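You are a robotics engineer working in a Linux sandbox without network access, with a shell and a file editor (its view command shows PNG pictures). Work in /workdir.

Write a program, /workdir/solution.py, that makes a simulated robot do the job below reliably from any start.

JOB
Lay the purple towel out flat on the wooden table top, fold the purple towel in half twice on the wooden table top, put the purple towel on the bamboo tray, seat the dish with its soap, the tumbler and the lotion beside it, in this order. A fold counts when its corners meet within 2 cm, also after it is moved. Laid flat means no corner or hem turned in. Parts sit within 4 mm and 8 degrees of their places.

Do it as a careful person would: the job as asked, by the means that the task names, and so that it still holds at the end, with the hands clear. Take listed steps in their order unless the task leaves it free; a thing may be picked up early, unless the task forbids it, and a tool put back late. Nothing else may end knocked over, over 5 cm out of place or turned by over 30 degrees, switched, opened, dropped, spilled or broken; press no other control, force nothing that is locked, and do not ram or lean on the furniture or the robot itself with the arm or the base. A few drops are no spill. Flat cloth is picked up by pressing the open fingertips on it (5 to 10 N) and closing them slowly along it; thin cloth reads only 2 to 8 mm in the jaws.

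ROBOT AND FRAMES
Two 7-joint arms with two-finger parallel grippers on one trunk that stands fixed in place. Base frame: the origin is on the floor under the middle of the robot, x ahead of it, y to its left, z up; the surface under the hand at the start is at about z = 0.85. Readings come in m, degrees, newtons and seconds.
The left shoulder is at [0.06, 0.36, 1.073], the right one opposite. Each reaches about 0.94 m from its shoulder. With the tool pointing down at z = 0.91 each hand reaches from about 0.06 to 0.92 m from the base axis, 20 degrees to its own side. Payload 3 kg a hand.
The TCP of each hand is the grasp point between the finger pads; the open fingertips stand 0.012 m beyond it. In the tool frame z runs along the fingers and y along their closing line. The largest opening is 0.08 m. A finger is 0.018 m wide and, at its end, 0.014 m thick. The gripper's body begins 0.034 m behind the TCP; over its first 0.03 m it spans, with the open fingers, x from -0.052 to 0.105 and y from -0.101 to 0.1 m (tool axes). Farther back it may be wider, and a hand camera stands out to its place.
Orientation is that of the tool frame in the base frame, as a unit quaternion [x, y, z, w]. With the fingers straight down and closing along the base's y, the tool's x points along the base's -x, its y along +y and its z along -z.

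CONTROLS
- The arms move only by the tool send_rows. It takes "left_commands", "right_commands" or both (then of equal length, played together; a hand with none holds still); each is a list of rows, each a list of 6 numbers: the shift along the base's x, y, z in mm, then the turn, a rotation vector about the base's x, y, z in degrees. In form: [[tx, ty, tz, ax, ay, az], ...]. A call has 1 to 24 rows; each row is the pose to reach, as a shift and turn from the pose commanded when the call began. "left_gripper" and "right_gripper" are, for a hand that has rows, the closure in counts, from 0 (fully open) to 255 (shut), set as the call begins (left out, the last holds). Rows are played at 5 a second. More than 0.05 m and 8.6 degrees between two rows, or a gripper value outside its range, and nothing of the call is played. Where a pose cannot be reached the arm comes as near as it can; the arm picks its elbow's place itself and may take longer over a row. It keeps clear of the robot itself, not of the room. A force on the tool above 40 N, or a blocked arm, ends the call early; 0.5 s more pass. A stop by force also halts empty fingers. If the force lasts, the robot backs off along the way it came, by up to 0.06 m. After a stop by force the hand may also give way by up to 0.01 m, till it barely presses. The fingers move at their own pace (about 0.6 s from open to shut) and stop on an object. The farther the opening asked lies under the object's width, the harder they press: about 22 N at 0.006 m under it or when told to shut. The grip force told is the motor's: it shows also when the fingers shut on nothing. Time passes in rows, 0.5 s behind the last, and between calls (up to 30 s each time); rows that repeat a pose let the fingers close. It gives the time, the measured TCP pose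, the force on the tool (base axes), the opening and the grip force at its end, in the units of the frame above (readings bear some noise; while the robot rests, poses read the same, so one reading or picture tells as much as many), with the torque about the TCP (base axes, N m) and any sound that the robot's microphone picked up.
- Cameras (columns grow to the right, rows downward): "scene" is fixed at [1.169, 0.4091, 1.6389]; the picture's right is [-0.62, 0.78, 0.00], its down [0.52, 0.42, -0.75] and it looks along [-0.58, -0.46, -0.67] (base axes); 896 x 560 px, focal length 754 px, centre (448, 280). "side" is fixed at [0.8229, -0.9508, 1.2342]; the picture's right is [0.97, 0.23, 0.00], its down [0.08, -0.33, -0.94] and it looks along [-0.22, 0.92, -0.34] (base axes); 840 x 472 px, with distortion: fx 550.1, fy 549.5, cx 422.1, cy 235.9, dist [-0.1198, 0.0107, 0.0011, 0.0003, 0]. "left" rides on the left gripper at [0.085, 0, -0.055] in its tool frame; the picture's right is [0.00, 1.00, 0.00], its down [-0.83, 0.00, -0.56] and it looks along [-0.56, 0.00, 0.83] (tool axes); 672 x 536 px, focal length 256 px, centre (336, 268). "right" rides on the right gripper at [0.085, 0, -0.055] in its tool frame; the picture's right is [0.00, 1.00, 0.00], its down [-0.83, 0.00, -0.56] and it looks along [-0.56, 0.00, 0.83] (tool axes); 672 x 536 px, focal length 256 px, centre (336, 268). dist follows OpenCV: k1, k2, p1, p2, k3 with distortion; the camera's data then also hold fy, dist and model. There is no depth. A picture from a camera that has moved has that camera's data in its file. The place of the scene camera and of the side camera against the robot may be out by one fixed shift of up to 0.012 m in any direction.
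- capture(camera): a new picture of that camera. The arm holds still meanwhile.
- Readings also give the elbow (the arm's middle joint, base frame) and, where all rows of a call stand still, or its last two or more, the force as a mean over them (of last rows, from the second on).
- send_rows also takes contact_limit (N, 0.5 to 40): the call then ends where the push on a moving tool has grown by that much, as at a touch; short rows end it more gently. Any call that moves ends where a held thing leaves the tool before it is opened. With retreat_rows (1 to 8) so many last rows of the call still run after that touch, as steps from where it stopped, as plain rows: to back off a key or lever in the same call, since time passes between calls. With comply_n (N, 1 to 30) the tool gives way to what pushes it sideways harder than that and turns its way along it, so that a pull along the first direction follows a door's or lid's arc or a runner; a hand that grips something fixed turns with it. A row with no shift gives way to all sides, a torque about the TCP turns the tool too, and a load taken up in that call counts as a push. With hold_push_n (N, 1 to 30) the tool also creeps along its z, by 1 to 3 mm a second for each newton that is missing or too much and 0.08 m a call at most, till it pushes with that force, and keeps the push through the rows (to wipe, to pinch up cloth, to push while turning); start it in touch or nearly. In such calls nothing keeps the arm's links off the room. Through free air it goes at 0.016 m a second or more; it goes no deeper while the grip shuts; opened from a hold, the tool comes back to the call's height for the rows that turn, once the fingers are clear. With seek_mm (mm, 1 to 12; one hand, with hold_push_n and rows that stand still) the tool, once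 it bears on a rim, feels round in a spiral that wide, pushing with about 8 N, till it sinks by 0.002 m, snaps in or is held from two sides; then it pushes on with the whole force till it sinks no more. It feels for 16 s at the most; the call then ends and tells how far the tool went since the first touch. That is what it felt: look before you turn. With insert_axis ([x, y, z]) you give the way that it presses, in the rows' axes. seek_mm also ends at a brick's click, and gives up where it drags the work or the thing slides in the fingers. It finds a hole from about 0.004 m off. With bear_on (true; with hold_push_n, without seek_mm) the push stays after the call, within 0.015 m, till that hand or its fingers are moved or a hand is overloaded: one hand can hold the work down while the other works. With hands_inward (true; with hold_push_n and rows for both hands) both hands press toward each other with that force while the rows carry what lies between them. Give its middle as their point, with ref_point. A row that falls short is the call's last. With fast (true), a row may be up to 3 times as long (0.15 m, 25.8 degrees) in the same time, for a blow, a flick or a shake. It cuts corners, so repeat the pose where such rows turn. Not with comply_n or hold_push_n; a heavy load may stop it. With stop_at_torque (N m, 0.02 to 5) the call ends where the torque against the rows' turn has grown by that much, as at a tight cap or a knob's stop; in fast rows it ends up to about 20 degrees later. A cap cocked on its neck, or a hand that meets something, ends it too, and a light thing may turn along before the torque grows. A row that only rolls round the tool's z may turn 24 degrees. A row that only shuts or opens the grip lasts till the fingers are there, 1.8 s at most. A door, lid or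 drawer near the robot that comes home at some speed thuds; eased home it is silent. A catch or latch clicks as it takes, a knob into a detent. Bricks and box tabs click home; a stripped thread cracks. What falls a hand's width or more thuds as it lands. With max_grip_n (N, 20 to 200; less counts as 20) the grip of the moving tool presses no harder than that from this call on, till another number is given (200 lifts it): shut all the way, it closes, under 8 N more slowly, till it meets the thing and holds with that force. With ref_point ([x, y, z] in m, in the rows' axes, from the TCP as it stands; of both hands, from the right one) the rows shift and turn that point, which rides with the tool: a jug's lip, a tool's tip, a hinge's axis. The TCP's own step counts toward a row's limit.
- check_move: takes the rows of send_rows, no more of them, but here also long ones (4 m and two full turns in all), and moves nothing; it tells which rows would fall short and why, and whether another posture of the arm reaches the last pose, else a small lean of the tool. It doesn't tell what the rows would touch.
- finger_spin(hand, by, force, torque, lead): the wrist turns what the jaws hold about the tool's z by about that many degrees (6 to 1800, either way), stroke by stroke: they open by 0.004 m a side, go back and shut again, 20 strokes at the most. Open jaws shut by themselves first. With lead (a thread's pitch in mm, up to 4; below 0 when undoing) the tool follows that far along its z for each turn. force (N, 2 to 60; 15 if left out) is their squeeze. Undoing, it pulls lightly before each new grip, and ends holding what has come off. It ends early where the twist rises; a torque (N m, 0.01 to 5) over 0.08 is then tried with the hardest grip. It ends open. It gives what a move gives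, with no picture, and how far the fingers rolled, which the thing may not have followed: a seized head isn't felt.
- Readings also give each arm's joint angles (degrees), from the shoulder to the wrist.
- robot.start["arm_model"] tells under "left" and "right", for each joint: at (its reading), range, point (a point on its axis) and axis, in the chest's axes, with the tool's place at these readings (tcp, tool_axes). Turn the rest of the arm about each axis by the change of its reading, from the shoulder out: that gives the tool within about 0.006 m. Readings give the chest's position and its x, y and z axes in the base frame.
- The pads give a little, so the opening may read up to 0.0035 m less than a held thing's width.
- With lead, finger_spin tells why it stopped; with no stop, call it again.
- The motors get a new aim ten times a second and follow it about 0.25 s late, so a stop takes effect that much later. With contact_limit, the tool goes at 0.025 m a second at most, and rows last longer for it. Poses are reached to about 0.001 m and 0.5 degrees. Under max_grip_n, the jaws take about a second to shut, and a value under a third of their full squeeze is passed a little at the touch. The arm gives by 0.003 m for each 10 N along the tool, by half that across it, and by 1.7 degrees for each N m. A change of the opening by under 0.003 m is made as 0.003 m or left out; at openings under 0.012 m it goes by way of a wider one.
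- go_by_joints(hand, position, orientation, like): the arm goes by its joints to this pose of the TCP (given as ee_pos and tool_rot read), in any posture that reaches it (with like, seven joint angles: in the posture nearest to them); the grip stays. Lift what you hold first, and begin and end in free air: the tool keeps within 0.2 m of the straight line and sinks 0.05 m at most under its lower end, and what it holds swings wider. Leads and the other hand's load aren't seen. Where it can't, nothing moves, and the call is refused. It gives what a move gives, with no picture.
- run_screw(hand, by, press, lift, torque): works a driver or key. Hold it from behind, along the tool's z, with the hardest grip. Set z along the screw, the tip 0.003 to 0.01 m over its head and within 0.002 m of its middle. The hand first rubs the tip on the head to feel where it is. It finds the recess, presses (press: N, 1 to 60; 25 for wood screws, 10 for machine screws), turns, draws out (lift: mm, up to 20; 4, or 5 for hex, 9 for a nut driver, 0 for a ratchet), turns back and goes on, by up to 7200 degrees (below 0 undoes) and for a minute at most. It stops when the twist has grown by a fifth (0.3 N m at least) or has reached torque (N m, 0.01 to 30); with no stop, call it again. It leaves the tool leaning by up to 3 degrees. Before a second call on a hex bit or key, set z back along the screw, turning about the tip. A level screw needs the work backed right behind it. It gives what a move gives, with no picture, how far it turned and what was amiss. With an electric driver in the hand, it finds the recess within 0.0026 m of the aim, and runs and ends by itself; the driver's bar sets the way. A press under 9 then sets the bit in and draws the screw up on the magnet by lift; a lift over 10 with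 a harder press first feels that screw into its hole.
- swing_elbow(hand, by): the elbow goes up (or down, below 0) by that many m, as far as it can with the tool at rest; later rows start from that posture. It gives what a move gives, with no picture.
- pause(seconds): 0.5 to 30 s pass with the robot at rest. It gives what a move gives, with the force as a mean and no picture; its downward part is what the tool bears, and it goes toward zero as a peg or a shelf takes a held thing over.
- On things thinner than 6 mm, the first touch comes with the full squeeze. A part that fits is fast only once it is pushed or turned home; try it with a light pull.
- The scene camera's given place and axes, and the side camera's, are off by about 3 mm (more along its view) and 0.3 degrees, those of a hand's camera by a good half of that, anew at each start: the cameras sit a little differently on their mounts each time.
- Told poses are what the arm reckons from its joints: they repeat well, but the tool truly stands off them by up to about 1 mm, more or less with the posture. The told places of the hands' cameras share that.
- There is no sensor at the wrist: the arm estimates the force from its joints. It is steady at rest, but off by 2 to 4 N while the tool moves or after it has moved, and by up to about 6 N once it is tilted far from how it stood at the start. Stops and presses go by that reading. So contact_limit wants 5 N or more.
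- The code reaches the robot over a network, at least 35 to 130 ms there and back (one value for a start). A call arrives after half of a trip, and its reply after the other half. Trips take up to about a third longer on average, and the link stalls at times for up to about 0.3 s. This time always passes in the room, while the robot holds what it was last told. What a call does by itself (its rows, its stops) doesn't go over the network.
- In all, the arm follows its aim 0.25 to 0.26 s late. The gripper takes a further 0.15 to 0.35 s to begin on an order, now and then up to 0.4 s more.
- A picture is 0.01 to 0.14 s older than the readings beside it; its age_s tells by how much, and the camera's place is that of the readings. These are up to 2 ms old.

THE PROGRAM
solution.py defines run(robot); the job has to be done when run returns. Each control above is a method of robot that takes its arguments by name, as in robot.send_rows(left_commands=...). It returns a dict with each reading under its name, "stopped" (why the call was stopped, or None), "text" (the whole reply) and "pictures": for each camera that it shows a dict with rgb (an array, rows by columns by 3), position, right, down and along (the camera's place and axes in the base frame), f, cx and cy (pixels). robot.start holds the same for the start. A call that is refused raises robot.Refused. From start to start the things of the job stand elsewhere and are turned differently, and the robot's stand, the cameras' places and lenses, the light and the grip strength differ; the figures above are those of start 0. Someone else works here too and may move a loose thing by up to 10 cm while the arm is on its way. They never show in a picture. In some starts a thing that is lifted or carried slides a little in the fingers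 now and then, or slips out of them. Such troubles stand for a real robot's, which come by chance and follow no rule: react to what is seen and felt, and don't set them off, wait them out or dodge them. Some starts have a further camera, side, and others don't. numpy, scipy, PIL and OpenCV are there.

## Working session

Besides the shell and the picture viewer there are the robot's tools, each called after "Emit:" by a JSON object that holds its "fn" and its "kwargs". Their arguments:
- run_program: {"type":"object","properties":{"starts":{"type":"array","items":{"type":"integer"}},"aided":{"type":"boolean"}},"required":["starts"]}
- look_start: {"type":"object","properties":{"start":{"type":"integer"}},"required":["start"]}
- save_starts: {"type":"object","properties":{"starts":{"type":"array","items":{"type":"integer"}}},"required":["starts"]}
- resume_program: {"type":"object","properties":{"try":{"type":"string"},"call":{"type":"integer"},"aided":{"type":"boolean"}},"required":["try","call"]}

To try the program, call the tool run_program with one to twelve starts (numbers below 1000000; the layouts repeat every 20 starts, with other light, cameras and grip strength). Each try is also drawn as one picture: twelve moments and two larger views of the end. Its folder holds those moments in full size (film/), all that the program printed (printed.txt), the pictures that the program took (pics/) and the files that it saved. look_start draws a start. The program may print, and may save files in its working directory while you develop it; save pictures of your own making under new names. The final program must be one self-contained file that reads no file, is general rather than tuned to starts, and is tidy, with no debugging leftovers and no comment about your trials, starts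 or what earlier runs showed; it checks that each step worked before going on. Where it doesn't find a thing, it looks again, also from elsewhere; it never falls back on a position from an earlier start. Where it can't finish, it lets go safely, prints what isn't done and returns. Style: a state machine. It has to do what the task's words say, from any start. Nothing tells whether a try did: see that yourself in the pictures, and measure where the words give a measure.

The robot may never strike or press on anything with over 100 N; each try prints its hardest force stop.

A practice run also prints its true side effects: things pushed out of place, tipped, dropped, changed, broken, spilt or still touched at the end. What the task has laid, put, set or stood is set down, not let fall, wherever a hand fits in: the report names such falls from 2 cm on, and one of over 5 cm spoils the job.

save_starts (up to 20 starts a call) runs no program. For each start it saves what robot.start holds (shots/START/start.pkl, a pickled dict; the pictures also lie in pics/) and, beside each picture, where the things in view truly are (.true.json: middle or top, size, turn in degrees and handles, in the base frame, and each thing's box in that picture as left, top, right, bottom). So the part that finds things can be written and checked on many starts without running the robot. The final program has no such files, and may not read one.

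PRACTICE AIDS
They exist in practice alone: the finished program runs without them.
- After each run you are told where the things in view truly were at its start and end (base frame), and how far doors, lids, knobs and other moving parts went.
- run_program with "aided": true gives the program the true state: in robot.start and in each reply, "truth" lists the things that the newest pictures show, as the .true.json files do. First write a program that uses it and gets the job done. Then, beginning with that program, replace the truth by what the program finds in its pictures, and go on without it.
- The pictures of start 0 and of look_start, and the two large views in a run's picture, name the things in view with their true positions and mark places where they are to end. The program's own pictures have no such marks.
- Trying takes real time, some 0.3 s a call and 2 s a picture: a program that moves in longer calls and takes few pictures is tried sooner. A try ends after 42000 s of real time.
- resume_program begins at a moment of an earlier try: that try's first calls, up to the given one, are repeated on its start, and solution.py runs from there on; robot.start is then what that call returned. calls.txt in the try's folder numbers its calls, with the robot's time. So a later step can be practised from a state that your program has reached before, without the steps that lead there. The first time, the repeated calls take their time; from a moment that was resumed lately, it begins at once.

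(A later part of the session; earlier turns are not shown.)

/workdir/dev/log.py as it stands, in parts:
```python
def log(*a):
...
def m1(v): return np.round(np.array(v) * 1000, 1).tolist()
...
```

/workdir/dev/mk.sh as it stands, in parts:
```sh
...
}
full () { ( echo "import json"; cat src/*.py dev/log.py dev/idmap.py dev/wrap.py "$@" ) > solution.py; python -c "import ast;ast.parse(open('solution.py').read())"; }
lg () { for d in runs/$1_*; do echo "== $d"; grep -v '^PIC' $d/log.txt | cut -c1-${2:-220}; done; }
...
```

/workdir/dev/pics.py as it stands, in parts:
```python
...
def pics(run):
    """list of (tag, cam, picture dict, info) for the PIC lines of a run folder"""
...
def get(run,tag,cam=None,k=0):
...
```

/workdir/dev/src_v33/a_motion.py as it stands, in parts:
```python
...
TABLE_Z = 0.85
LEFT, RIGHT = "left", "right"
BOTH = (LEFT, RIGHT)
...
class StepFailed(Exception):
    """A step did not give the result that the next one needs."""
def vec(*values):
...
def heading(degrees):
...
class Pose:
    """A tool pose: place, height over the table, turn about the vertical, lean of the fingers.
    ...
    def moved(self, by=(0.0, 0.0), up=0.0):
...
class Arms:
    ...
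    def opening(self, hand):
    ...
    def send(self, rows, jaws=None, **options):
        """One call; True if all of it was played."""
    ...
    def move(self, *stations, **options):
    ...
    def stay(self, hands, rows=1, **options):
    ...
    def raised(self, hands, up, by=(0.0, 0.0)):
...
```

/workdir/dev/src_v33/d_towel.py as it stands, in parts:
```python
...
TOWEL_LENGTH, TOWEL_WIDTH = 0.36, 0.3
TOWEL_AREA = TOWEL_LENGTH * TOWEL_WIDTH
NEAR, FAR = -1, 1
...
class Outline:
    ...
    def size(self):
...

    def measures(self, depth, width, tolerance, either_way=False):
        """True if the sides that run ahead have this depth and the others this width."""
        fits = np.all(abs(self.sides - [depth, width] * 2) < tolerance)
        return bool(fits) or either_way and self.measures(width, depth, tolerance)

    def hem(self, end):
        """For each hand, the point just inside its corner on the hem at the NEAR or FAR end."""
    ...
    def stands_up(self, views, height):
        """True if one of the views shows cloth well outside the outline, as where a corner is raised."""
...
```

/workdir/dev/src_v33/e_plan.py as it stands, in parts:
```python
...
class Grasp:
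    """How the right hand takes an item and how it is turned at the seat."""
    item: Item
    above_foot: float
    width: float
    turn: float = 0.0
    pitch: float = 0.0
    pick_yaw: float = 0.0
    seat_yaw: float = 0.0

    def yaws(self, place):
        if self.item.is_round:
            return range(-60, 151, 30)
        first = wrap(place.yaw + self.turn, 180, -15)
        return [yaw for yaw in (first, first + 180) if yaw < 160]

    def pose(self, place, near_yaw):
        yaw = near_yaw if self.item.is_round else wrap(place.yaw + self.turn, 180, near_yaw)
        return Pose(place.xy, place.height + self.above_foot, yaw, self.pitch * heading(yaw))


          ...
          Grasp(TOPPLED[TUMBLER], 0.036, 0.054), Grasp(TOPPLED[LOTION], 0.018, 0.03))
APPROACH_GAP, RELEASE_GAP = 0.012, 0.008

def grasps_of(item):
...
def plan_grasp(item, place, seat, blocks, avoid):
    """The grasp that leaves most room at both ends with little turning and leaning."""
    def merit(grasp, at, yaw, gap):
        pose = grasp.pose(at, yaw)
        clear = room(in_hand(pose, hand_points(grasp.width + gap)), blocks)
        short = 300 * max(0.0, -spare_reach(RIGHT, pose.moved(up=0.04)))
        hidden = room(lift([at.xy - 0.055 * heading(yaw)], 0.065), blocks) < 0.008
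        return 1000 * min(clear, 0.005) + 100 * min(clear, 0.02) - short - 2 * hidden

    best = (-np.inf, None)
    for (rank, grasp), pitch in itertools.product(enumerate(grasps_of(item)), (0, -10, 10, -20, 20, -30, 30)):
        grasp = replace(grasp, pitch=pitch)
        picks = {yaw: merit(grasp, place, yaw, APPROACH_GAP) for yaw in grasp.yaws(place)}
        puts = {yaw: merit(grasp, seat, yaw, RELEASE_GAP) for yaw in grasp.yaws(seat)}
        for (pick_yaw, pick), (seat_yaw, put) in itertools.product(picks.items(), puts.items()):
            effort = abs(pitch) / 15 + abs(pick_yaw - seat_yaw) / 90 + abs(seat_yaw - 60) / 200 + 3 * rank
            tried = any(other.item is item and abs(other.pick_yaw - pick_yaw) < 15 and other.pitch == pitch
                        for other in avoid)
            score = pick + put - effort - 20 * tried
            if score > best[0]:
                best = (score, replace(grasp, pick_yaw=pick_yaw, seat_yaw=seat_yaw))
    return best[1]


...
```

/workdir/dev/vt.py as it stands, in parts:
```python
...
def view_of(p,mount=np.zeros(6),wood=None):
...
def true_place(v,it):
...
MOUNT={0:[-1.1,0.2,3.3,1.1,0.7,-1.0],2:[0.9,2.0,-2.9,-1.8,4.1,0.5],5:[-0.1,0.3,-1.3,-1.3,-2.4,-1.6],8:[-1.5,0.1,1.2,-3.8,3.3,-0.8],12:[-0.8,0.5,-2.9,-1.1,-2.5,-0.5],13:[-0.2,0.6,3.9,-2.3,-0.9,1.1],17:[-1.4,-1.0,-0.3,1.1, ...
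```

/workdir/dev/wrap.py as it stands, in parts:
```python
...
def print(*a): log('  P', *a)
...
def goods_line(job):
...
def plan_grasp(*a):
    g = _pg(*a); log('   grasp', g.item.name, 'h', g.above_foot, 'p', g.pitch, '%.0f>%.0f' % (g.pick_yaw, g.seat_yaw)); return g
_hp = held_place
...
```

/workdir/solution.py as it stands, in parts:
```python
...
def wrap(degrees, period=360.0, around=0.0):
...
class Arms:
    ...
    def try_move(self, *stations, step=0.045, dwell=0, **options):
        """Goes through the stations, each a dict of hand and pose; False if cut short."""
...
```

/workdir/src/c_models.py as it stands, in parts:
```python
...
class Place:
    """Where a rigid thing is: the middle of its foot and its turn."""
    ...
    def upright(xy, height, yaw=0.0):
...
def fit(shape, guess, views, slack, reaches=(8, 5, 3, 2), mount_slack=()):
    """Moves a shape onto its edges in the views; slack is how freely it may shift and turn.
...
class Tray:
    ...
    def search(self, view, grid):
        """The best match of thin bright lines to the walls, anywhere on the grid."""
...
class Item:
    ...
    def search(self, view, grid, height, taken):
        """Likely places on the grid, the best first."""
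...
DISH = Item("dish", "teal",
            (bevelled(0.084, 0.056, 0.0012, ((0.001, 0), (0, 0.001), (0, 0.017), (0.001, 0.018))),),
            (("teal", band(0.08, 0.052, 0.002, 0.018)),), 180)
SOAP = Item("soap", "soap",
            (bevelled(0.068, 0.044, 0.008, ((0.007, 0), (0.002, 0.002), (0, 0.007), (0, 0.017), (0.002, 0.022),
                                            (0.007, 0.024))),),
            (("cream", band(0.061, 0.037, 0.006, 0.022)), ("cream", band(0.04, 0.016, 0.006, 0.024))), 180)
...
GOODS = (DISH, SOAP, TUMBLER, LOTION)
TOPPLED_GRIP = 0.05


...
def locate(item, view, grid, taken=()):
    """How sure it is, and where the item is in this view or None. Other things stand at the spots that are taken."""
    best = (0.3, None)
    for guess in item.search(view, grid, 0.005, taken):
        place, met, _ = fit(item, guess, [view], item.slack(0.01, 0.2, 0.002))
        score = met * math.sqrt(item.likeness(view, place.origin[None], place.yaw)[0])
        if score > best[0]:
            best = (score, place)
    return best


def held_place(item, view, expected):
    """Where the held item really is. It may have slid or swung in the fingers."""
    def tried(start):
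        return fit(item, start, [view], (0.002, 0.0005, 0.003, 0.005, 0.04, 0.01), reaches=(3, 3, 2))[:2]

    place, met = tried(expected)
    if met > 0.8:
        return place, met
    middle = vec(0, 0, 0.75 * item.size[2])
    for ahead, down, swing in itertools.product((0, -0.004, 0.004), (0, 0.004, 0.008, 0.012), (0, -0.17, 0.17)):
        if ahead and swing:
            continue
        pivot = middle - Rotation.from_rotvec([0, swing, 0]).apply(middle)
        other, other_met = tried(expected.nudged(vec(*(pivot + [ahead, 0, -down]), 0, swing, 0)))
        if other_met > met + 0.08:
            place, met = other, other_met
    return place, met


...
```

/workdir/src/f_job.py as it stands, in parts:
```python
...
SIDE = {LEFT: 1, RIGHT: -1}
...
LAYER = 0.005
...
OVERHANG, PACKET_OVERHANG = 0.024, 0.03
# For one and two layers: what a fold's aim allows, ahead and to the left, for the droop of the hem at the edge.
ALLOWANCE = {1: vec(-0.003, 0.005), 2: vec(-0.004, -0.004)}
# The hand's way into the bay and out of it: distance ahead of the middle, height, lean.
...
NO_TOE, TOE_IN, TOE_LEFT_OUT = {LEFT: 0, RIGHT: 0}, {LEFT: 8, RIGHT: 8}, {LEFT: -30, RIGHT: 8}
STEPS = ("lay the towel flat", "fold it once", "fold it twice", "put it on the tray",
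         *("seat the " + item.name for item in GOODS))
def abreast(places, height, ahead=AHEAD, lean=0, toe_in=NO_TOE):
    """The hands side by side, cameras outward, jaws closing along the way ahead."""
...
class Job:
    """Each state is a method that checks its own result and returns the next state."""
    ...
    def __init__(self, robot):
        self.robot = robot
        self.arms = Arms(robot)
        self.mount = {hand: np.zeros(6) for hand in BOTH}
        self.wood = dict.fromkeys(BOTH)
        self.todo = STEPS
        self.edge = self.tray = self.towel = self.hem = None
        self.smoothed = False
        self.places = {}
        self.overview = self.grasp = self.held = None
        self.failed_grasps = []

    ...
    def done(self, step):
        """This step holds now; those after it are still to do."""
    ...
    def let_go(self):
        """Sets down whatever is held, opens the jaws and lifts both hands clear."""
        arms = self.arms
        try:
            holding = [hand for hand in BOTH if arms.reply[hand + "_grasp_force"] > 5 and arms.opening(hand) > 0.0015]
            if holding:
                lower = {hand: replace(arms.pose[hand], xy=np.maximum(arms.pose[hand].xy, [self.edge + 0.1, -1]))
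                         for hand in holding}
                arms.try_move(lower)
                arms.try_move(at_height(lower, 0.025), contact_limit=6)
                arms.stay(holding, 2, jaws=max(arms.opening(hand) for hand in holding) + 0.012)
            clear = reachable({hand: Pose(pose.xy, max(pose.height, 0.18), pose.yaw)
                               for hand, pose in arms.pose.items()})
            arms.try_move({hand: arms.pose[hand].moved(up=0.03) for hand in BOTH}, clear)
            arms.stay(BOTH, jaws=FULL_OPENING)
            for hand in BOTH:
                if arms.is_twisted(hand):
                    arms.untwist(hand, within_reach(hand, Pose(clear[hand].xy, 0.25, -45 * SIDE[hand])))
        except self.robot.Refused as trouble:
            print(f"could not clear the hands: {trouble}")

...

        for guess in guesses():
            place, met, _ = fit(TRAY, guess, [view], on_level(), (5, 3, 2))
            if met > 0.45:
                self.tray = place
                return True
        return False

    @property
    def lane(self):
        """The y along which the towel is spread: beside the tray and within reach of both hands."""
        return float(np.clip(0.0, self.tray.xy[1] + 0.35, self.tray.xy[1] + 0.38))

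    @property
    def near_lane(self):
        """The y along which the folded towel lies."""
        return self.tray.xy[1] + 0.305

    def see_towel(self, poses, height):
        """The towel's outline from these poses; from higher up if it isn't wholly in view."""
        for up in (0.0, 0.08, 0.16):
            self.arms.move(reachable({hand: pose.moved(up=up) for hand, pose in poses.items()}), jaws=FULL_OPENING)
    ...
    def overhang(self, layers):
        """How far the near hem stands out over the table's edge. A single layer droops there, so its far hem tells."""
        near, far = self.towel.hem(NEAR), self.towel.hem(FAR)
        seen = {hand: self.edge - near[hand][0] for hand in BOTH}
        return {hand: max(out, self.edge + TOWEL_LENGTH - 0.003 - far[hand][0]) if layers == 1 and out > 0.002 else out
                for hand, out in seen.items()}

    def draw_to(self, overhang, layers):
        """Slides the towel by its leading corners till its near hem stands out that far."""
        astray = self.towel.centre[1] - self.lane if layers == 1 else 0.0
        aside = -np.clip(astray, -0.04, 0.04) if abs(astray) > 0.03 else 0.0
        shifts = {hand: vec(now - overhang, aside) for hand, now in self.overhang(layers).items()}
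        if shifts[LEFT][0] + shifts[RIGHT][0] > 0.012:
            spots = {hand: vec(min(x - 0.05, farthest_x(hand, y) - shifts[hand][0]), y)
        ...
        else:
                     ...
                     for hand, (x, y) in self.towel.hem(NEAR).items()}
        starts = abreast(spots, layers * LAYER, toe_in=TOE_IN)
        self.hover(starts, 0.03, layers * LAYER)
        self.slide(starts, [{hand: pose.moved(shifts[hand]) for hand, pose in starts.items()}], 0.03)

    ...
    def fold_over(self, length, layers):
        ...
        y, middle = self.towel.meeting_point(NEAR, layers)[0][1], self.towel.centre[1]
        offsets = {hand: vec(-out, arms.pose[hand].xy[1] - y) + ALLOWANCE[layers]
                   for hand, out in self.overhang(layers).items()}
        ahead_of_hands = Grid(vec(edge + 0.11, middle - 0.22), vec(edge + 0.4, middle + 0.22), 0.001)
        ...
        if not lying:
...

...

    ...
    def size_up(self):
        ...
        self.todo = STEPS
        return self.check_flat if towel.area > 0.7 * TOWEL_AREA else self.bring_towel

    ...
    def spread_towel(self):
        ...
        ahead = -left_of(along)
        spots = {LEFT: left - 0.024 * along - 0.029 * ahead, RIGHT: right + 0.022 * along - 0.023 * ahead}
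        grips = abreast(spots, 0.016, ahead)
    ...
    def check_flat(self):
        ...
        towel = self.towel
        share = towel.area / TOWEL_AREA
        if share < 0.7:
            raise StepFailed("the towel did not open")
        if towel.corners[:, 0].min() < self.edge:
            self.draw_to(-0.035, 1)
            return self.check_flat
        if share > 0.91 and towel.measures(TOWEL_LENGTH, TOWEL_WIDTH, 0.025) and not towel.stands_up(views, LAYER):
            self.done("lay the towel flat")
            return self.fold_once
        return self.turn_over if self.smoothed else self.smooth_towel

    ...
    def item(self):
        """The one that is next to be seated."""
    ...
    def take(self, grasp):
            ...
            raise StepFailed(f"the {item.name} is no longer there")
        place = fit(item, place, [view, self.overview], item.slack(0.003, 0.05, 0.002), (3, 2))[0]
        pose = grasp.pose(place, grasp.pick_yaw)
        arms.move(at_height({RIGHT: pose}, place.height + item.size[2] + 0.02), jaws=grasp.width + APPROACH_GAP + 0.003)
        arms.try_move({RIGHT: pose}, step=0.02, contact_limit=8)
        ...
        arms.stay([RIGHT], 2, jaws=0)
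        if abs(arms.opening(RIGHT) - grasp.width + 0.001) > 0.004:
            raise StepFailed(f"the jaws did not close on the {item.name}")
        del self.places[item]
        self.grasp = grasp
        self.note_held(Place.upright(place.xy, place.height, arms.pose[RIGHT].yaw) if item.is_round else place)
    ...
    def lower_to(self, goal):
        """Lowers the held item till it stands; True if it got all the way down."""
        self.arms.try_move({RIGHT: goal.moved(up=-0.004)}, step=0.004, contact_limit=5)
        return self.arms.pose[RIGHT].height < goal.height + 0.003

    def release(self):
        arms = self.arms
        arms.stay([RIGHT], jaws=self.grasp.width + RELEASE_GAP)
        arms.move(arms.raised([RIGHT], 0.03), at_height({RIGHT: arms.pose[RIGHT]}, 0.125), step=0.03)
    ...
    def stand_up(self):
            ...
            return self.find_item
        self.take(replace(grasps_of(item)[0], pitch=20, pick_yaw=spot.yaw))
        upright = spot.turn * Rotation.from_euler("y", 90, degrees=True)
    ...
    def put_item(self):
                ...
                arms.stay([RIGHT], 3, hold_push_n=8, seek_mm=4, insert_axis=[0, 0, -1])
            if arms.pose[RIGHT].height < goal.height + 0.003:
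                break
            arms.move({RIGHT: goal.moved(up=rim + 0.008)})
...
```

```bash
cd /workdir && rm -rf dev/src_v36 && cp -r src dev/src_v36 && python - <<'E'
def sub(f,a,b,n=1):
    s=open(f).read(); assert s.count(a)==n,(f,a,s.count(a)); open(f,'w').write(s.replace(a,b))
J='src/f_job.py'; P='src/e_plan.py'; T='src/d_towel.py'
sub(J,'''# For one and two layers: what a fold's aim allows, ahead and to the left, for the droop of the hem at the edge.
ALLOWANCE = {1: vec(-0.003, 0.005), 2: vec(-0.004, -0.004)}''',
'''# For one and two layers: what a hand's aim allows, ahead and to the left, for the layers' creep in later steps.
ALLOWANCE = {1: {LEFT: vec(0.001, 0.008), RIGHT: vec(-0.003, 0.008)}, 2: dict.fromkeys(BOTH, vec(-0.002, -0.004))}''')
sub(J,'+ ALLOWANCE[layers]\n','+ ALLOWANCE[layers][hand]\n')
sub(J,'left - 0.024 * along - 0.029 * ahead, RIGHT: right + 0.022 * along - 0.023 * ahead','left - 0.019 * along - 0.03 * ahead, RIGHT: right + 0.022 * along - 0.025 * ahead')
# open towels with rucks
sub(T,'''    def measures(self''','''    @property
    def lies_open(self):
        """True if at least one side is unfolded to its whole length."""
        return self.area > 0.7 * TOWEL_AREA or self.area > 0.55 * TOWEL_AREA and self.size.max() > TOWEL_LENGTH - 0.03

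    def measures(self''')
sub(J,'return self.check_flat if towel.area > 0.7 * TOWEL_AREA else self.bring_towel','return self.check_flat if towel.lies_open else self.bring_towel')
sub(J,'''        share = towel.area / TOWEL_AREA
        if share < 0.7:
            raise StepFailed("the towel did not open")
''','''        self.depth = dict.fromkeys(BOTH, TOWEL_LENGTH - 0.003)
        if not towel.lies_open:
            raise StepFailed("the towel did not open")
''')
sub(J,'''        if share > 0.91 and towel.measures(TOWEL_LENGTH, TOWEL_WIDTH, 0.025) and not towel.stands_up(views, LAYER):
            self.done("lay the towel flat")
            return self.fold_once
''','''        full_size = towel.area > 0.91 * TOWEL_AREA and towel.measures(TOWEL_LENGTH, TOWEL_WIDTH, 0.025)
        if full_size and not towel.stands_up(views, LAYER):
            self.done("lay the towel flat")
            return self.fold_once
        self.depth = {hand: towel.hem(FAR)[hand][0] - towel.hem(NEAR)[hand][0] for hand in BOTH}
''')
sub(J,'''        return {hand: max(out, self.edge + TOWEL_LENGTH - 0.003 - far[hand][0]) if layers == 1 and out > 0.002 else out
''','''        return {hand: max(out, self.edge + self.depth[hand] - far[hand][0]) if layers == 1 and out > 0.002 else out
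''')
sub(J,'self.edge = self.tray = self.towel = self.hem = None','self.edge = self.tray = self.towel = self.hem = self.depth = None')
sub(J,'''        starts = abreast(spots, layers * LAYER, toe_in=TOE_IN)
''','''        before, after = spots[LEFT] - spots[RIGHT], spots[LEFT] + shifts[LEFT] - spots[RIGHT] - shifts[RIGHT]
        slack = np.linalg.norm(before) - np.linalg.norm(after)
        shifts = {hand: shifts[hand] + [0, SIDE[hand] * slack / 2] for hand in BOTH}
        starts = abreast(spots, layers * LAYER, toe_in=TOE_IN)
''')
# goods
sub(P,'''    seat_yaw: float = 0.0

''','''    seat_yaw: float = 0.0
    gap: float = 0.0

''')
sub(P,'''        return Pose(place.xy, place.height + self.above_foot, yaw, self.pitch * heading(yaw))''',
'''        dip = 0.007 * abs(math.sin(math.radians(self.pitch)))
        return Pose(place.xy, place.height + self.above_foot + dip, yaw, self.pitch * heading(yaw))''')
sub(P,'APPROACH_GAP, RELEASE_GAP = 0.012, 0.008','WIDE_GAP, NARROW_GAP = 0.015, 0.008')
sub(P,'''        picks = {yaw: merit(grasp, place, yaw, APPROACH_GAP) for yaw in grasp.yaws(place)}
        puts = {yaw: merit(grasp, seat, yaw, RELEASE_GAP) for yaw in grasp.yaws(seat)}
        for (pick_yaw, pick), (seat_yaw, put) in''','''        picks = {(yaw, gap): merit(grasp, place, yaw, gap) - 1.5 * (gap == NARROW_GAP)
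                 for yaw in grasp.yaws(place) for gap in (WIDE_GAP, NARROW_GAP)}
        puts = {yaw: merit(grasp, seat, yaw, NARROW_GAP) for yaw in grasp.yaws(seat)}
        for ((pick_yaw, gap), pick), (seat_yaw, put) in''')
sub(P,'replace(grasp, pick_yaw=pick_yaw, seat_yaw=seat_yaw)','replace(grasp, pick_yaw=pick_yaw, seat_yaw=seat_yaw, gap=gap)')
sub(J,'jaws=grasp.width + APPROACH_GAP + 0.003)','jaws=grasp.width + grasp.gap)')
sub(J,'''0.001) > 0.004:
            raise''','''0.001) > 0.004:
            arms.stay([RIGHT], jaws=max(grasp.width + grasp.gap, arms.opening(RIGHT) + 0.004))
            self.failed_grasps.append(grasp)
            raise''')
sub(J,'self.grasp.width + RELEASE_GAP','self.grasp.width + NARROW_GAP')
sub(J,'for hand in holding) + 0.012)','for hand in holding) + NARROW_GAP)')
sub(J,'replace(grasps_of(item)[0], pitch=20, pick_yaw=spot.yaw)','replace(grasps_of(item)[0], pitch=20, pick_yaw=spot.yaw, gap=WIDE_GAP)')
E
cat dev/t5.py; sed -n 1,30p dev/t4.py; python - <<'E'
import json
for l in open('/workdir/runs/036_start142/log.txt'):
    if l.startswith('PIC') and 'put_item' in l[:30]:
        d=json.loads(l[l.index('{'):]); print(l[:40],d['tcp'],d['q'],d['mount'],[(t['name'],t['centre'],t['yaw']) for t in d['truth'] if 'tray' in t['name'] or 'dish' in t['name']])
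E
```

```text
def snap(job, tag, cams=('scene',)):
    for cam in cams:
        try: r = job.robot.capture(camera=cam)
        except job.robot.Refused: continue
        log('PIC', 0, tag, cam, 'open', '0', json.dumps(dict(tcp=[0,0,0], q=[0,0,0,1], mount=[0]*6, truth=r.get('truth', []))))
        for t in r.get('truth', []): job.seen[t['name']] = t
    log('S', tag, 't%.0f' % job.arms.reply['time'], _ops(job), towel_line(job))
TRAY_AT = (.815, -.32); KEEP = RIGHT
def setup(robot):
    job = Job(robot); job.tray = Place.upright(TRAY_AT, 0, 0); job.edge = TRAY_AT[0] - .29
    return job
def run(robot):
    job = setup(robot); a = job.arms; edge = job.edge
    half_gap = np.linalg.norm(a.pose[LEFT].xy - a.pose[RIGHT].xy) / 2
    def holding(x, height): return abreast(pair(edge + x, job.lane, half_gap), height)
    a.move(a.raised(BOTH, .05), step=.035); snap(job, 'up5')
    a.move(a.raised(BOTH, .09), step=.035); snap(job, 'up14')
    a.move(holding(.06, .37), holding(-.04, .37), step=.035); snap(job, 'hang')
    lost = LEFT if KEEP == RIGHT else RIGHT; s = SIDE[lost]
    a.stay([lost], jaws=.08); 
    aside = Pose(vec(edge + .0, job.lane + s * .42), .37, -90 * s)
    way = -s * 40
    ahead = heading(way)
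    end = holding(.35, .022)[KEEP]
    def back(d, h, yaw=0): return reachable({KEEP: Pose(end.xy - d * ahead, h, 90 * s + yaw)})
    a.move({lost: aside, **back(.5, .37)}, step=.035, dwell=2); snap(job, 'aside')
    a.move(back(.38, .33), back(.2, .2), step=.03); snap(job, 'half')
    a.try_move({KEEP: end.at(.03)}, step=.03); snap(job, 'end')
    a.stay([KEEP], jaws=.035); a.move(a.raised([KEEP], .06, (-.02, 0)))
    job.fold_once = None
    job.run(job.size_up); snap(job, 'final')

def snap(job, tag, cams=('right',)):
    for cam in cams:
        try: r = job.robot.capture(camera=cam)
        except job.robot.Refused: continue
        log('PIC', 0, tag, cam, 'open', '0', json.dumps(dict(tcp=[0,0,0], q=[0,0,0,1], mount=[0]*6, truth=r.get('truth', []))))
        for t in r.get('truth', []): job.seen[t['name']] = t
    t = job.seen['purple towel']; c = np.array(t['own_corners']); o = job.tray.of([*Tray.BAY, 0]) if job.tray else 0
    log('S', tag, 't%.0f' % job.arms.reply['time'], 'c0', mm(c[0] - o), 'rel', [mm(c[k] - c[0]) for k in (1, 2, 3)], 'xy %.0f' % (1000 * max(np.linalg.norm((a - b)[:2]) for a in c for b in c)),
        'top %.0f' % (1000 * t['top_z'] - 850), 'ctr', mm(np.array(t['centre']) - o), m1(job.arms.opening(RIGHT)), np.round(job.arms.reply['right_joint angles']).astype(int).tolist())
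def setup(robot):
    job = Job(robot); job.tray = Place.upright(TRAY_AT, 0, 0); job.edge = TRAY_AT[0] - .29
    return job
GRIP_OFF = -0.015; TRAY_AT = (.715, -.22); OUTH = .03; JAWS = .06
def run(robot):
    job = setup(robot); a = job.arms; edge = job.edge; y = job.near_lane
    job.see_from_both_sides(.13, y, 4); snap(job, 'start')
    yaw = bearing(job.towel.ahead) + 90
    start = {RIGHT: Pose(job.towel.centre, 4 * LAYER, yaw)}
    a.move({LEFT: Pose(vec(edge + 0.16, y + 0.28), 0.17, -90), **at_height(start, 0.1)})
    pivot = vec(edge + .135, y + .03)
    job.slide(start, [{RIGHT: p} for p in (Pose(pivot, 0, 60), Pose(pivot, 0, -2), Pose(vec(edge + job.towel.size[1] / 2 - OUTH, y + .01), 0, -2))], FULL_OPENING)
    job.see_towel({RIGHT: Pose(vec(edge + .04, job.near_lane), .15, 45)}, 3 * LAYER)
    x, y = np.mean(list(job.towel.hem(NEAR).values()), axis=0); y += GRIP_OFF
    snap(job, 'turned'); log('   ahead', bearing(job.towel.ahead), mm(job.towel.size))
    job.scoop({RIGHT: vec(x, y)}, NO_TOE, 4); snap(job, 'scooped', ('scene', 'right'))
    a.move({RIGHT: Pose(vec(edge + 0.03, y), 0.08, 90, 35 * AHEAD)}, {RIGHT: Pose(vec(edge + 0.11, y), 0.21, 90, 20 * AHEAD)}, step=0.02)
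    snap(job, 'hang', ('scene', 'right'))
    def bay(by, h, lean=0):
        return reachable({RIGHT: Pose(job.tray.of([*(Tray.BAY + [-by, GRIP_OFF]), 0])[:2], h, 90, lean * AHEAD)})Traceback (most recent call last):
  File "<stdin>", line 4, in <module>
KeyError: 'centre'
```

```bash
cd /workdir && cat > dev/t6.py <<'E'

def snap(job, tag):
    r = job.robot.capture(camera='right'); a = job.arms.reply
    log('PIC', 0, tag, 'right', 'open', '%.4f' % job.arms.opening(RIGHT), json.dumps(dict(tcp=list(map(float, a['right_ee_pos'])), q=list(map(float, a['right_tool_rot'])), mount=[0]*6, truth=r.get('truth', []))))
    for t in r.get('truth', []): job.seen[t['name']] = t
    log('S', tag, 't%.1f' % a['time'], m1(job.arms.pose[RIGHT].point - [0, 0, TABLE_Z]), m1(job.arms.opening(RIGHT)), a['right_wrist_force'], goods_line(job), job.seen['bamboo guest tray']['centre'], job.seen['bamboo guest tray']['yaw'])
    return r
def say(job): log('   text', ' | '.join(l for l in job.arms.reply['text'].split('\n') if not l.startswith(('left_', 'right_', 'chest', 'time', 'truth')))[:500])
def run(robot):
    job = Job(robot); a = job.arms; job.edge = .375
    snap(job, 'start')
    if MODE == 'seek':
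        for k in range(2):
            a.stay([RIGHT], 3, hold_push_n=8, seek_mm=4, insert_axis=[0, 0, -1]); say(job); snap(job, 'seek')
    if MODE == 'wiggle':
        for k in range(2):
            p = a.pose[RIGHT]
            a.send({RIGHT: [p.moved((x, 0)) for x in (0, .001, .002, .002, 0, -.002, -.002, 0, 0)]}, hold_push_n=4); say(job); snap(job, 'wiggle')
    a.stay([RIGHT], jaws=.064); a.move(a.raised([RIGHT], .05)); snap(job, 'end')
E
source dev/mk.sh; ex "MODE='seek'" dev/t6.py
```

```text
(no output)
```

Emit:
{"fn": "resume_program", "kwargs": {"try": "036_start142", "call": 105, "aided": true}}

```text
start 142: the program ran to its end; ended at 210 s after 8 calls; force stops 0; side effects: none; picture: runs/037_start142/film.png
truly, at the start (base frame, m): purple towel middle [0.507, 0.228, 0.862], its own corners [[0.495, 0.086, 0.853], [0.501, 0.082, 0.871], [0.569, 0.357, 0.877], [0.498, 0.378, 0.853]], 31% lying open; wooden table top top [0.785, -0.3, 0.85], turned -90.0 degrees; bamboo tray top [0.665, -0.316, 0.856], turned -90.0 degrees; ribbed soap dish middle [0.46, -0.247, 0.864], turned 1.0 degrees; guest soap middle [0.462, -0.351, 0.867], turned -54.0 degrees; teal tumbler middle [0.447, -0.441, 0.894], turned 179.0 degrees; guest lotion bottle middle [0.465, -0.499, 0.894], turned -89.0 degrees; worn brush head middle [0.898, 0.0, 1.043], turned -90.0 degrees; guest goods tray middle [0.462, -0.359, 0.854], turned -89.0 degrees; toothbrush button middle [0.885, 0.0, 0.95], slid to -0.0 (shut 0.0, open 0.003); foundation brush middle [0.81, 0.157, 0.857], turned 87.0 degrees; electric toothbrush middle [0.9, 0.0, 0.925], turned -90.0 degrees; new brush head middle [0.862, -0.05, 0.892], turned 90.0 degrees; bamboo guest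 tray middle [0.665, -0.37, 0.863], turned -90.0 degrees; powder brush middle [0.85, 0.157, 0.86], turned 94.0 degrees; pink tablet middle [0.73, 0.314, 0.857], turned 90.0 degrees
truly, at the end (base frame, m): purple towel middle [0.666, -0.317, 0.868], its own corners [[0.579, -0.392, 0.87], [0.581, -0.379, 0.878], [0.571, -0.379, 0.862], [0.577, -0.384, 0.864]], 28% lying open; wooden table top top [0.785, -0.3, 0.85], turned -90.0 degrees; bamboo tray top [0.663, -0.316, 0.856], turned -90.0 degrees; ribbed soap dish middle [0.596, -0.477, 0.865], turned 90.0 degrees; guest soap middle [0.462, -0.351, 0.867], turned -54.0 degrees; teal tumbler middle [0.447, -0.441, 0.894], turned 179.0 degrees; guest lotion bottle middle [0.465, -0.499, 0.894], turned -89.0 degrees; bamboo guest tray middle [0.663, -0.37, 0.863], turned -90.0 degrees; guest goods tray middle [0.462, -0.359, 0.854], turned -89.0 degrees; orange tablet middle [0.709, 0.335, 0.857], turned 90.0 degrees; pink tablet middle [0.73, 0.314, 0.857], turned 90.0 degrees; tablet dish middle [0.73, 0.335, 0.857], turned 90.0 degrees; white tablet middle [0.73, 0.356, 0.857], turned 90.0 degrees; yellow tablet middle [0.751, 0.335, 0.857], turned 90.0 degrees; tweezers leg middle [0.727, -0.763, 0.858], turned to -0.0 degrees (shut 6.0, open 0.0); tweezers middle [0.733, -0.765, 0.858], turned -88.0 degrees
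truly, parts that move: toothbrush button slides from 0 (shut) to 3 (open) mm: -0 at the start, -0 to -0 on the way, -0 at the end; nail lamp start button slides from 0 (shut) to 3 (open) mm: -0 at the start, -0 to -0 on the way, -0 at the end; battery tester button slides from 0 (shut) to 3 (open) mm: -0 at the start, -0 to -0 on the way, -0 at the end; tweezers leg turns from 6 (shut) to 0 (open) degrees: -0 at the start, -0 to -0 on the way, -0 at the end
```

```bash
cd /workdir; grep -v '^PIC' runs/037_start142/log.txt | cut -c1-600; cat runs/037_start142/calls.txt | tail -12;  source dev/mk.sh; ex "MODE='wiggle'" dev/t6.py
```

```text
S start t172.6 [597.4, -477.2, 27.3] 55.8 [-0.1, -0.2, -0.5] dish [-70.0, -108.0, 20.0] y90 | soap [-203.0, 19.0, 17.0] y-54 | tumbler [-218.0, -71.0, 44.0] y179 | lotion [-200.0, -129.0, 44.0] y-89 [0.665, -0.37, 0.863] -90.0
   text right joints allow a turn about the tool's z of: [170.0, -190.0] | the right tool went since the first touch: [-0.0002, -0.0002, -0.0006]
S seek t189.9 [597.5, -477.8, 24.8] 55.8 [1.3, -0.9, 6.1] dish [-68.0, -109.0, 18.0] y89 | soap [-201.0, 18.0, 17.0] y-54 | tumbler [-216.0, -72.0, 44.0] y179 | lotion [-198.0, -130.0, 44.0] y-89 [0.663, -0.369, 0.863] -90.0
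   text right joints allow a turn about the tool's z of: [170.0, -190.0] | the right tool went since the first touch: [0.0009, 0.0012, -0.0001]
S seek t206.8 [598.4, -476.5, 24.6] 55.8 [-3.7, 2.6, 7.6] dish [-67.0, -107.0, 17.0] y90 | soap [-201.0, 19.0, 17.0] y-54 | tumbler [-216.0, -71.0, 44.0] y179 | lotion [-198.0, -129.0, 44.0] y-89 [0.663, -0.37, 0.863] -90.0
S end t210.0 [599.2, -477.6, 72.0] 63.7 [-1.3, 0.0, 0.2] dish [-67.0, -107.0, 15.0] y90 | soap [-201.0, 19.0, 17.0] y-54 | tumbler [-216.0, -71.0, 44.0] y179 | lotion [-198.0, -129.0, 44.0] y-89 [0.663, -0.37, 0.863] -90.0
102 169.6 s send_rows
103 169.8 s capture
104 171.0 s send_rows
105 172.6 s send_rows
106 172.7 s capture
107 189.9 s send_rows
108 190.0 s capture
109 206.8 s send_rows
110 206.9 s capture
111 209.0 s send_rows
112 210.0 s send_rows
113 210.1 s capture
```

Emit:
{"fn": "resume_program", "kwargs": {"try": "036_start142", "call": 105, "aided": true}}

```text
start 142: the program ran to its end; ended at 181 s after 8 calls; force stops 0; side effects: none; picture: runs/038_start142/film.png
truly, at the start (base frame, m): purple towel middle [0.507, 0.228, 0.862], its own corners [[0.495, 0.086, 0.853], [0.501, 0.082, 0.871], [0.569, 0.357, 0.877], [0.498, 0.378, 0.853]], 31% lying open; wooden table top top [0.785, -0.3, 0.85], turned -90.0 degrees; bamboo tray top [0.665, -0.316, 0.856], turned -90.0 degrees; ribbed soap dish middle [0.46, -0.247, 0.864], turned 1.0 degrees; guest soap middle [0.462, -0.351, 0.867], turned -54.0 degrees; teal tumbler middle [0.447, -0.441, 0.894], turned 179.0 degrees; guest lotion bottle middle [0.465, -0.499, 0.894], turned -89.0 degrees; worn brush head middle [0.898, 0.0, 1.043], turned -90.0 degrees; guest goods tray middle [0.462, -0.359,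 0.854], turned -89.0 degrees; toothbrush button middle [0.885, 0.0, 0.95], slid to -0.0 (shut 0.0, open 0.003); foundation brush middle [0.81, 0.157, 0.857], turned 87.0 degrees; electric toothbrush middle [0.9, 0.0, 0.925], turned -90.0 degrees; new brush head middle [0.862, -0.05, 0.892], turned 90.0 degrees; bamboo guest tray middle [0.665, -0.37, 0.863], turned -90.0 degrees; powder brush middle [0.85, 0.157, 0.86], turned 94.0 degrees; pink tablet middle [0.73, 0.314, 0.857], turned 90.0 degrees
truly, at the end (base frame, m): purple towel middle [0.667, -0.316, 0.868], its own corners [[0.581, -0.392, 0.87], [0.582, -0.379, 0.878], [0.572, -0.378, 0.862], [0.578, -0.383, 0.864]], 28% lying open; wooden table top top [0.785, -0.3, 0.85], turned -90.0 degrees; bamboo tray top [0.665, -0.316, 0.856], turned -90.0 degrees; ribbed soap dish middle [0.594, -0.478, 0.868], turned 90.0 degrees; guest soap middle [0.462, -0.351, 0.867], turned -54.0 degrees; teal tumbler middle [0.447, -0.441, 0.894], turned 179.0 degrees; guest lotion bottle middle [0.465, -0.499, 0.894], turned -89.0 degrees; bamboo guest tray middle [0.665, -0.37, 0.863], turned -90.0 degrees; guest goods tray middle [0.462, -0.359, 0.854], turned -89.0 degrees; orange tablet middle [0.709, 0.335, 0.857], turned 90.0 degrees; pink tablet middle [0.73, 0.314, 0.857], turned 90.0 degrees; tablet dish middle [0.73, 0.335, 0.857], turned 90.0 degrees; yellow tablet middle [0.751, 0.335, 0.857], turned 90.0 degrees; tweezers leg middle [0.727, -0.763, 0.858], turned to -0.0 degrees (shut 6.0, open 0.0); foundation brush middle [0.81, 0.157, 0.857], turned 87.0 degrees; tweezers middle [0.733, -0.765, 0.858], turned -88.0 degrees
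truly, parts that move: toothbrush button slides from 0 (shut) to 3 (open) mm: -0 at the start, -0 to -0 on the way, -0 at the end; tweezers leg turns from 6 (shut) to 0 (open) degrees: -0 at the start, -0 to -0 on the way, -0 at the end
```

```bash
cd /workdir; grep -v '^PIC' runs/038_start142/log.txt | cut -c1-400
```

```text
S start t172.6 [597.4, -477.2, 27.3] 55.8 [-0.1, -0.2, -0.5] dish [-70.0, -108.0, 20.0] y90 | soap [-203.0, 19.0, 17.0] y-54 | tumbler [-218.0, -71.0, 44.0] y179 | lotion [-200.0, -129.0, 44.0] y-89 [0.665, -0.37, 0.863] -90.0
   text right joints allow a turn about the tool's z of: [170.0, -190.0]
S wiggle t175.1 [597.1, -477.4, 25.3] 55.8 [-0.6, -0.8, 4.8] dish [-71.0, -108.0, 18.0] y90 | soap [-203.0, 19.0, 17.0] y-54 | tumbler [-218.0, -71.0, 44.0] y179 | lotion [-200.0, -129.0, 44.0] y-89 [0.665, -0.37, 0.863] -90.0
   text right joints allow a turn about the tool's z of: [170.0, -190.0]
S wiggle t177.6 [597.0, -477.4, 25.3] 55.8 [-0.7, 0.0, 1.9] dish [-71.0, -108.0, 18.0] y90 | soap [-203.0, 19.0, 17.0] y-54 | tumbler [-218.0, -71.0, 44.0] y179 | lotion [-200.0, -129.0, 44.0] y-89 [0.665, -0.37, 0.863] -90.0
S end t180.3 [596.8, -477.6, 74.5] 63.7 [-0.8, -0.5, 0.5] dish [-71.0, -108.0, 18.0] y90 | soap [-203.0, 19.0, 17.0] y-54 | tumbler [-218.0, -71.0, 44.0] y179 | lotion [-200.0, -129.0, 44.0] y-89 [0.665, -0.37, 0.863] -90.0
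```

```bash
cd /workdir && cat dev/vt.py dev/pics.py; python - <<'E'
import json,glob
for r in ('033_start121','036_start141'):
    last=None
    for l in open('/workdir/runs/%s/log.txt'%r):
        if l.startswith('PIC'):
            d=json.loads(l[l.index('{'):]); T={t['name']:t for t in d['truth']}
            if 'teal tumbler' in T and T['teal tumbler']['centre']!=last:
                last=T['teal tumbler']['centre']; print(r,l[:30],last,{k:v for k,v in T.get('guest goods tray',{}).items() if k in('centre','size')})
E
```

```text
import sys,json,glob,pickle; sys.path.insert(0,'/workdir/dev')
from pics import *; from mont import mont
for _f in sorted(glob.glob('/workdir/src/[a-f]_*.py')): exec(compile(open(_f).read(),_f,'exec'))
def view_of(p,mount=np.zeros(6),wood=None):
    i=p['info']; pic=load(p['file']); v=View(pic,Pose.measured(i['tcp'],i['q'],0),i.get('open',0.08),mount,wood); v.rgb=pic['rgb']; v.truth={t['name']:t for t in i['truth']}; v.hand=Pose.measured(i['tcp'],i['q'],0); return v
def start_view(s,h):
    st=pickle.load(open(f'/workdir/shots/{s}/start.pkl','rb')); v=View(st['pictures'][h],Pose.measured(st[h+'_ee_pos'],st[h+'_tool_rot'],0),0.08,np.zeros(6),None); v.rgb=st['pictures'][h]['rgb']; v.truth={}
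    for f in glob.glob(f'/workdir/shots/{s}/pics/*.true.json'):
        j=json.load(open(f))
        for t in (j if isinstance(j,list) else j.get('things',[])): v.truth[t['name']]=t
    return v
SHOTS=sorted(int(d.split('/')[-1]) for d in glob.glob('/workdir/shots/*'))
def mm(v): return np.round(np.array(v)*1000,1).tolist()
def draw(v,shape,place,col=(0,0,255),z=1,im=None):
    if im is None: im=cv2.resize(v.rgb[:,:,::-1],None,fx=z,fy=z,interpolation=cv2.INTER_CUBIC)
    P,_=shape.outline(place,v)
    for q in v.project(place.of(P)): cv2.circle(im,(int((q[0]*z-.5)*16),int((q[1]*z-.5)*16)),12,col,-1,cv2.LINE_AA,4)
    return im
NAME={DISH:'ribbed soap dish',SOAP:'guest soap',TUMBLER:'teal tumbler',LOTION:'guest lotion bottle'}
def true_place(v,it):
    t=v.truth.get(NAME[it]); return t and Place.upright(t['centre'][:2],t['centre'][2]-.85-it.size[2]/2,t['yaw']+90)
MOUNT={0:[-1.1,0.2,3.3,1.1,0.7,-1.0],2:[0.9,2.0,-2.9,-1.8,4.1,0.5],5:[-0.1,0.3,-1.3,-1.3,-2.4,-1.6],8:[-1.5,0.1,1.2,-3.8,3.3,-0.8],12:[-0.8,0.5,-2.9,-1.1,-2.5,-0.5],13:[-0.2,0.6,3.9,-2.3,-0.9,1.1],17:[-1.4,-1.0,-0.3,1.1,-2.8,2.1],18:[0.5,0.8,-2.3,-2.3,0.9,0.8]}
import json,glob,os,cv2,numpy as np
def pics(run):
    """list of (tag, cam, picture dict, info) for the PIC lines of a run folder"""
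    files=[f for f in sorted(glob.glob(f'runs/{run}/pics/*.png')) if not os.path.basename(f).startswith('000_')]
    out=[]; k=0
    for l in open(f'runs/{run}/log.txt'):
        if not l.startswith('PIC '): continue
        head=l[:l.index('{')].split(); info=json.loads(l[l.index('{'):])
        if len(head)>4 and head[-2]=='open': info['open']=float(head[-1]); head=head[:-2]
        out.append(dict(tag=' '.join(head[2:-1]),cam=head[-1],file=files[k],info=info)); k+=1
    return out
def load(f):
    j=json.load(open(f.replace('.png','.json'))); j={k:(np.array(v) if isinstance(v,list) else v) for k,v in j.items()}; j['rgb']=cv2.imread(f)[:,:,::-1].copy(); return j
def tr(p,name):
    for t in p['info']['truth']:
        if t['name']==name: return t
def get(run,tag,cam=None,k=0):
    return [p for p in pics(run) if p['tag']==tag and cam in (None,p['cam'])][k]
033_start121 PIC 1 survey right open 0.0800 [0.51, -0.312, 0.894] {'centre': [0.512, -0.238, 0.854], 'size': [0.33, 0.1, 0.009]}
033_start121 PIC 38 take_item right open 0. [0.519, -0.261, 0.894] {'centre': [0.512, -0.238, 0.854], 'size': [0.33, 0.1, 0.009]}
033_start121 PIC 41 put_item right open 0.0 [0.734, -0.328, 0.911] {'centre': [0.512, -0.238, 0.854], 'size': [0.33, 0.1, 0.009]}
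033_start121 PIC 42 check_seat right open 0 [0.734, -0.328, 0.895] {'centre': [0.512, -0.238, 0.854], 'size': [0.33, 0.1, 0.009]}
036_start141 PIC 1 survey right open 0.0800 [0.51, -0.312, 0.894] {'centre': [0.512, -0.238, 0.854], 'size': [0.33, 0.1, 0.009]}
036_start141 PIC 40 take_item right open 0. [0.521, -0.284, 0.894] {'centre': [0.512, -0.238, 0.854], 'size': [0.33, 0.1, 0.009]}
036_start141 PIC 43 put_item right open 0.0 [0.736, -0.327, 0.909] {'centre': [0.512, -0.238, 0.854], 'size': [0.33, 0.1, 0.009]}
036_start141 PIC 44 check_seat right open 0 [0.735, -0.327, 0.895] {'centre': [0.512, -0.238, 0.854], 'size': [0.33, 0.1, 0.009]}
```

```bash
cd /workdir && cat > dev/t_lvl.py <<'E'
import sys; sys.path.insert(0,'dev')
from vt import *
from multiprocessing import Pool
def one(d):
    r=os.path.basename(d); P=pics(r); out=[]
    wood=view_of([p for p in P if p['cam']=='right'][0]).wood
    for k,p in enumerate(P):
        if p['tag']!='take_item' or k+1>=len(P) or P[k+1]['tag']!='put_item' or P[k-1]['tag']!='find_item': continue
        m=np.array(p['info']['mount']); v=view_of(p,m,wood); o=view_of(P[k-1],m,wood)
        its=[(np.linalg.norm(true_place(v,it).xy-v.hand.xy),i) for i,it in enumerate(GOODS) if true_place(v,it)]
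        it=GOODS[min(its)[1]]; t=true_place(v,it)
        if it is DISH or it is SOAP: t=Place.upright(t.xy,t.height,t.yaw)
        res=[]
        for rise in (.002,.0004,1e-5):
            g=Place.upright(t.xy+[.002,-.001],.005,t.yaw+3)
            g=fit(it,g,[o],it.slack(.01,.2,rise))[0]
            g,met,_=fit(it,g,[v],it.slack(.005,.1,rise),(5,3,2))
            g,met2,_=fit(it,g,[v,o],it.slack(.003,.05,rise),(3,2))
            dd=g.origin-t.origin; a=heading(v.hand.yaw)
            res+=[dd[:2]@a*1000,dd[2]*1000,met2]
        out.append((it.name,r,res))
    return out
if __name__=='__main__':
    R=sum(Pool(8).map(one,sorted(glob.glob('runs/033*')+glob.glob('runs/036*'))),[])
    for it in GOODS:
        A=np.array([x[2] for x in R if x[0]==it.name]); print(it.name,len(A)); print('  mean',A.mean(0).round(2)); print('  sd  ',A.std(0).round(2)); print('  max ',abs(A).max(0).round(1))
E
time python dev/t_lvl.py
```

```text
dish 22
  mean [0.49 0.49 0.9  0.42 0.65 0.91 0.77 0.   0.85]
  sd   [0.71 0.96 0.09 0.56 0.5  0.08 0.51 0.   0.13]
  max  [2.5 3.2 1.  1.8 1.9 1.  1.8 0.  1. ]
soap 21
  mean [-0.37  1.66  0.92 -0.24  1.08  0.92  0.1   0.    0.86]
  sd   [0.66 0.79 0.12 0.6  0.4  0.12 0.59 0.   0.15]
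  max  [1.3 3.7 1.  1.2 1.7 1.  1.1 0.  1. ]
tumbler 21
  mean [-0.03  0.79  0.83 -0.    0.69  0.83  0.35  0.    0.74]
  sd   [0.44 0.49 0.09 0.42 0.36 0.09 0.53 0.   0.1 ]
  max  [1.5 1.6 1.  1.5 1.3 1.  1.4 0.  0.9]
lotion 20
  mean [-0.41  0.86  0.77 -0.05  0.39  0.82  0.08  0.    0.81]
  sd   [0.69 0.86 0.12 0.53 0.33 0.09 0.61 0.   0.08]
  max  [2.2 3.8 1.  1.  1.3 1.  1.1 0.  0.9]
real	0m15.496s
user	0m26.825s
sys	0m2.229s
```

```bash
cd /workdir && python - <<'E'
def sub(f,a,b,n=1):
    s=open(f).read(); assert s.count(a)==n,(f,a,s.count(a)); open(f,'w').write(s.replace(a,b))
J='src/f_job.py'; M='src/c_models.py'
sub(J,'place = fit(item, place, [view, self.overview], item.slack(0.003, 0.05, 0.002), (3, 2))[0]','place = standing_place(item, place, [view, self.overview])')
sub(M,'''def held_place(item''','''def standing_place(item, rough, views):
    """The views tell height poorly, so an item at about the height of a tray's floor is taken to stand on it."""
    place = fit(item, rough, views, item.slack(0.003, 0.05, 0.002), (3, 2))[0]
    if item not in GOODS or abs(place.height - GOODS_FLOOR) > 0.0045:
        return place
    return fit(item, Place.upright(place.xy, GOODS_FLOOR, place.yaw), views, item.slack(0.003, 0.05, 0.0002), (3, 2))[0]


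def held_place(item''')
sub(M,'TOPPLED_GRIP = 0.05\n','GOODS_FLOOR = 0.0055\nTOPPLED_GRIP = 0.05\n')
sub(M,'item.search(view, grid, 0.005, taken)','item.search(view, grid, GOODS_FLOOR, taken)')
sub(J,'''        self.arms.try_move({RIGHT: goal.moved(up=-0.004)}, step=0.004, contact_limit=5)
        return self.arms.pose[RIGHT].height < goal.height + 0.003
''','''        self.arms.try_move({RIGHT: goal.moved(up=-0.004)}, step=0.004, contact_limit=5)
        return self.is_down(goal)

    def is_down(self, goal):
        return self.arms.pose[RIGHT].height < goal.height + 0.0018
''')
sub(J,'''            if arms.pose[RIGHT].height < goal.height + 0.003:
                break''','''            if self.is_down(goal):
                break''')
s=open('dev/wrap.py').read()
s=s.replace("def run(robot):","""_lt = Job.lower_to
def _llt(self, goal):
    r = _lt(self, goal); log('   lower', m1(self.arms.pose[RIGHT].point - goal.point), r); return r
Job.lower_to = _llt
def run(robot):""").replace("'%.0f>%.0f' % (g.pick_yaw, g.seat_yaw))","'%.0f>%.0f' % (g.pick_yaw, g.seat_yaw), 'gap', g.gap)")
open('dev/wrap.py','w').write(s)
import json
for l in open('/workdir/runs/036_start142/log.txt'):
    if l.startswith('PIC') and 'put_item' in l[:30]:
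        print(json.loads(l[l.index('{'):])['mount'])
E
cat > dev/t7.py <<'E'

def run(robot):
    job = Job(robot); a = job.arms; job.edge = .375; job.tray = Place.upright((.665, -.37), 0, 0)
    job.mount[RIGHT] = np.array(MOUNT); job.todo = STEPS[4:]; job.grasp = grasps_of(DISH)[0]
    job.wood[RIGHT] = np.array(WOOD)
    job.release()
    job.run(job.check_seat)
E
python - <<'E' > /tmp/par.txt
import sys; sys.path.insert(0,'/workdir/dev')
from vt import *
P=pics('036_start142'); print("MOUNT=%s;WOOD=%s"%([p for p in P if p['tag']=='put_item'][0]['info']['mount'], view_of(P[0]).wood.tolist()))
E
source dev/mk.sh; ex "$(cat /tmp/par.txt)" dev/t7.py; tail -2 solution.py
```

```text
[0.002085727487470362, -0.0007148406715942478, 0.0024954848534874834, 0.00026854220643705113, 0.0017549011633501098, 0.0022756837616040404]
MOUNT=[0.002085727487470362, -0.0007148406715942478, 0.0024954848534874834, 0.00026854220643705113, 0.0017549011633501098, 0.0022756837616040404]
WOOD=[0.20008635520935059, -0.41858577728271484, 5.093701362609863]
```

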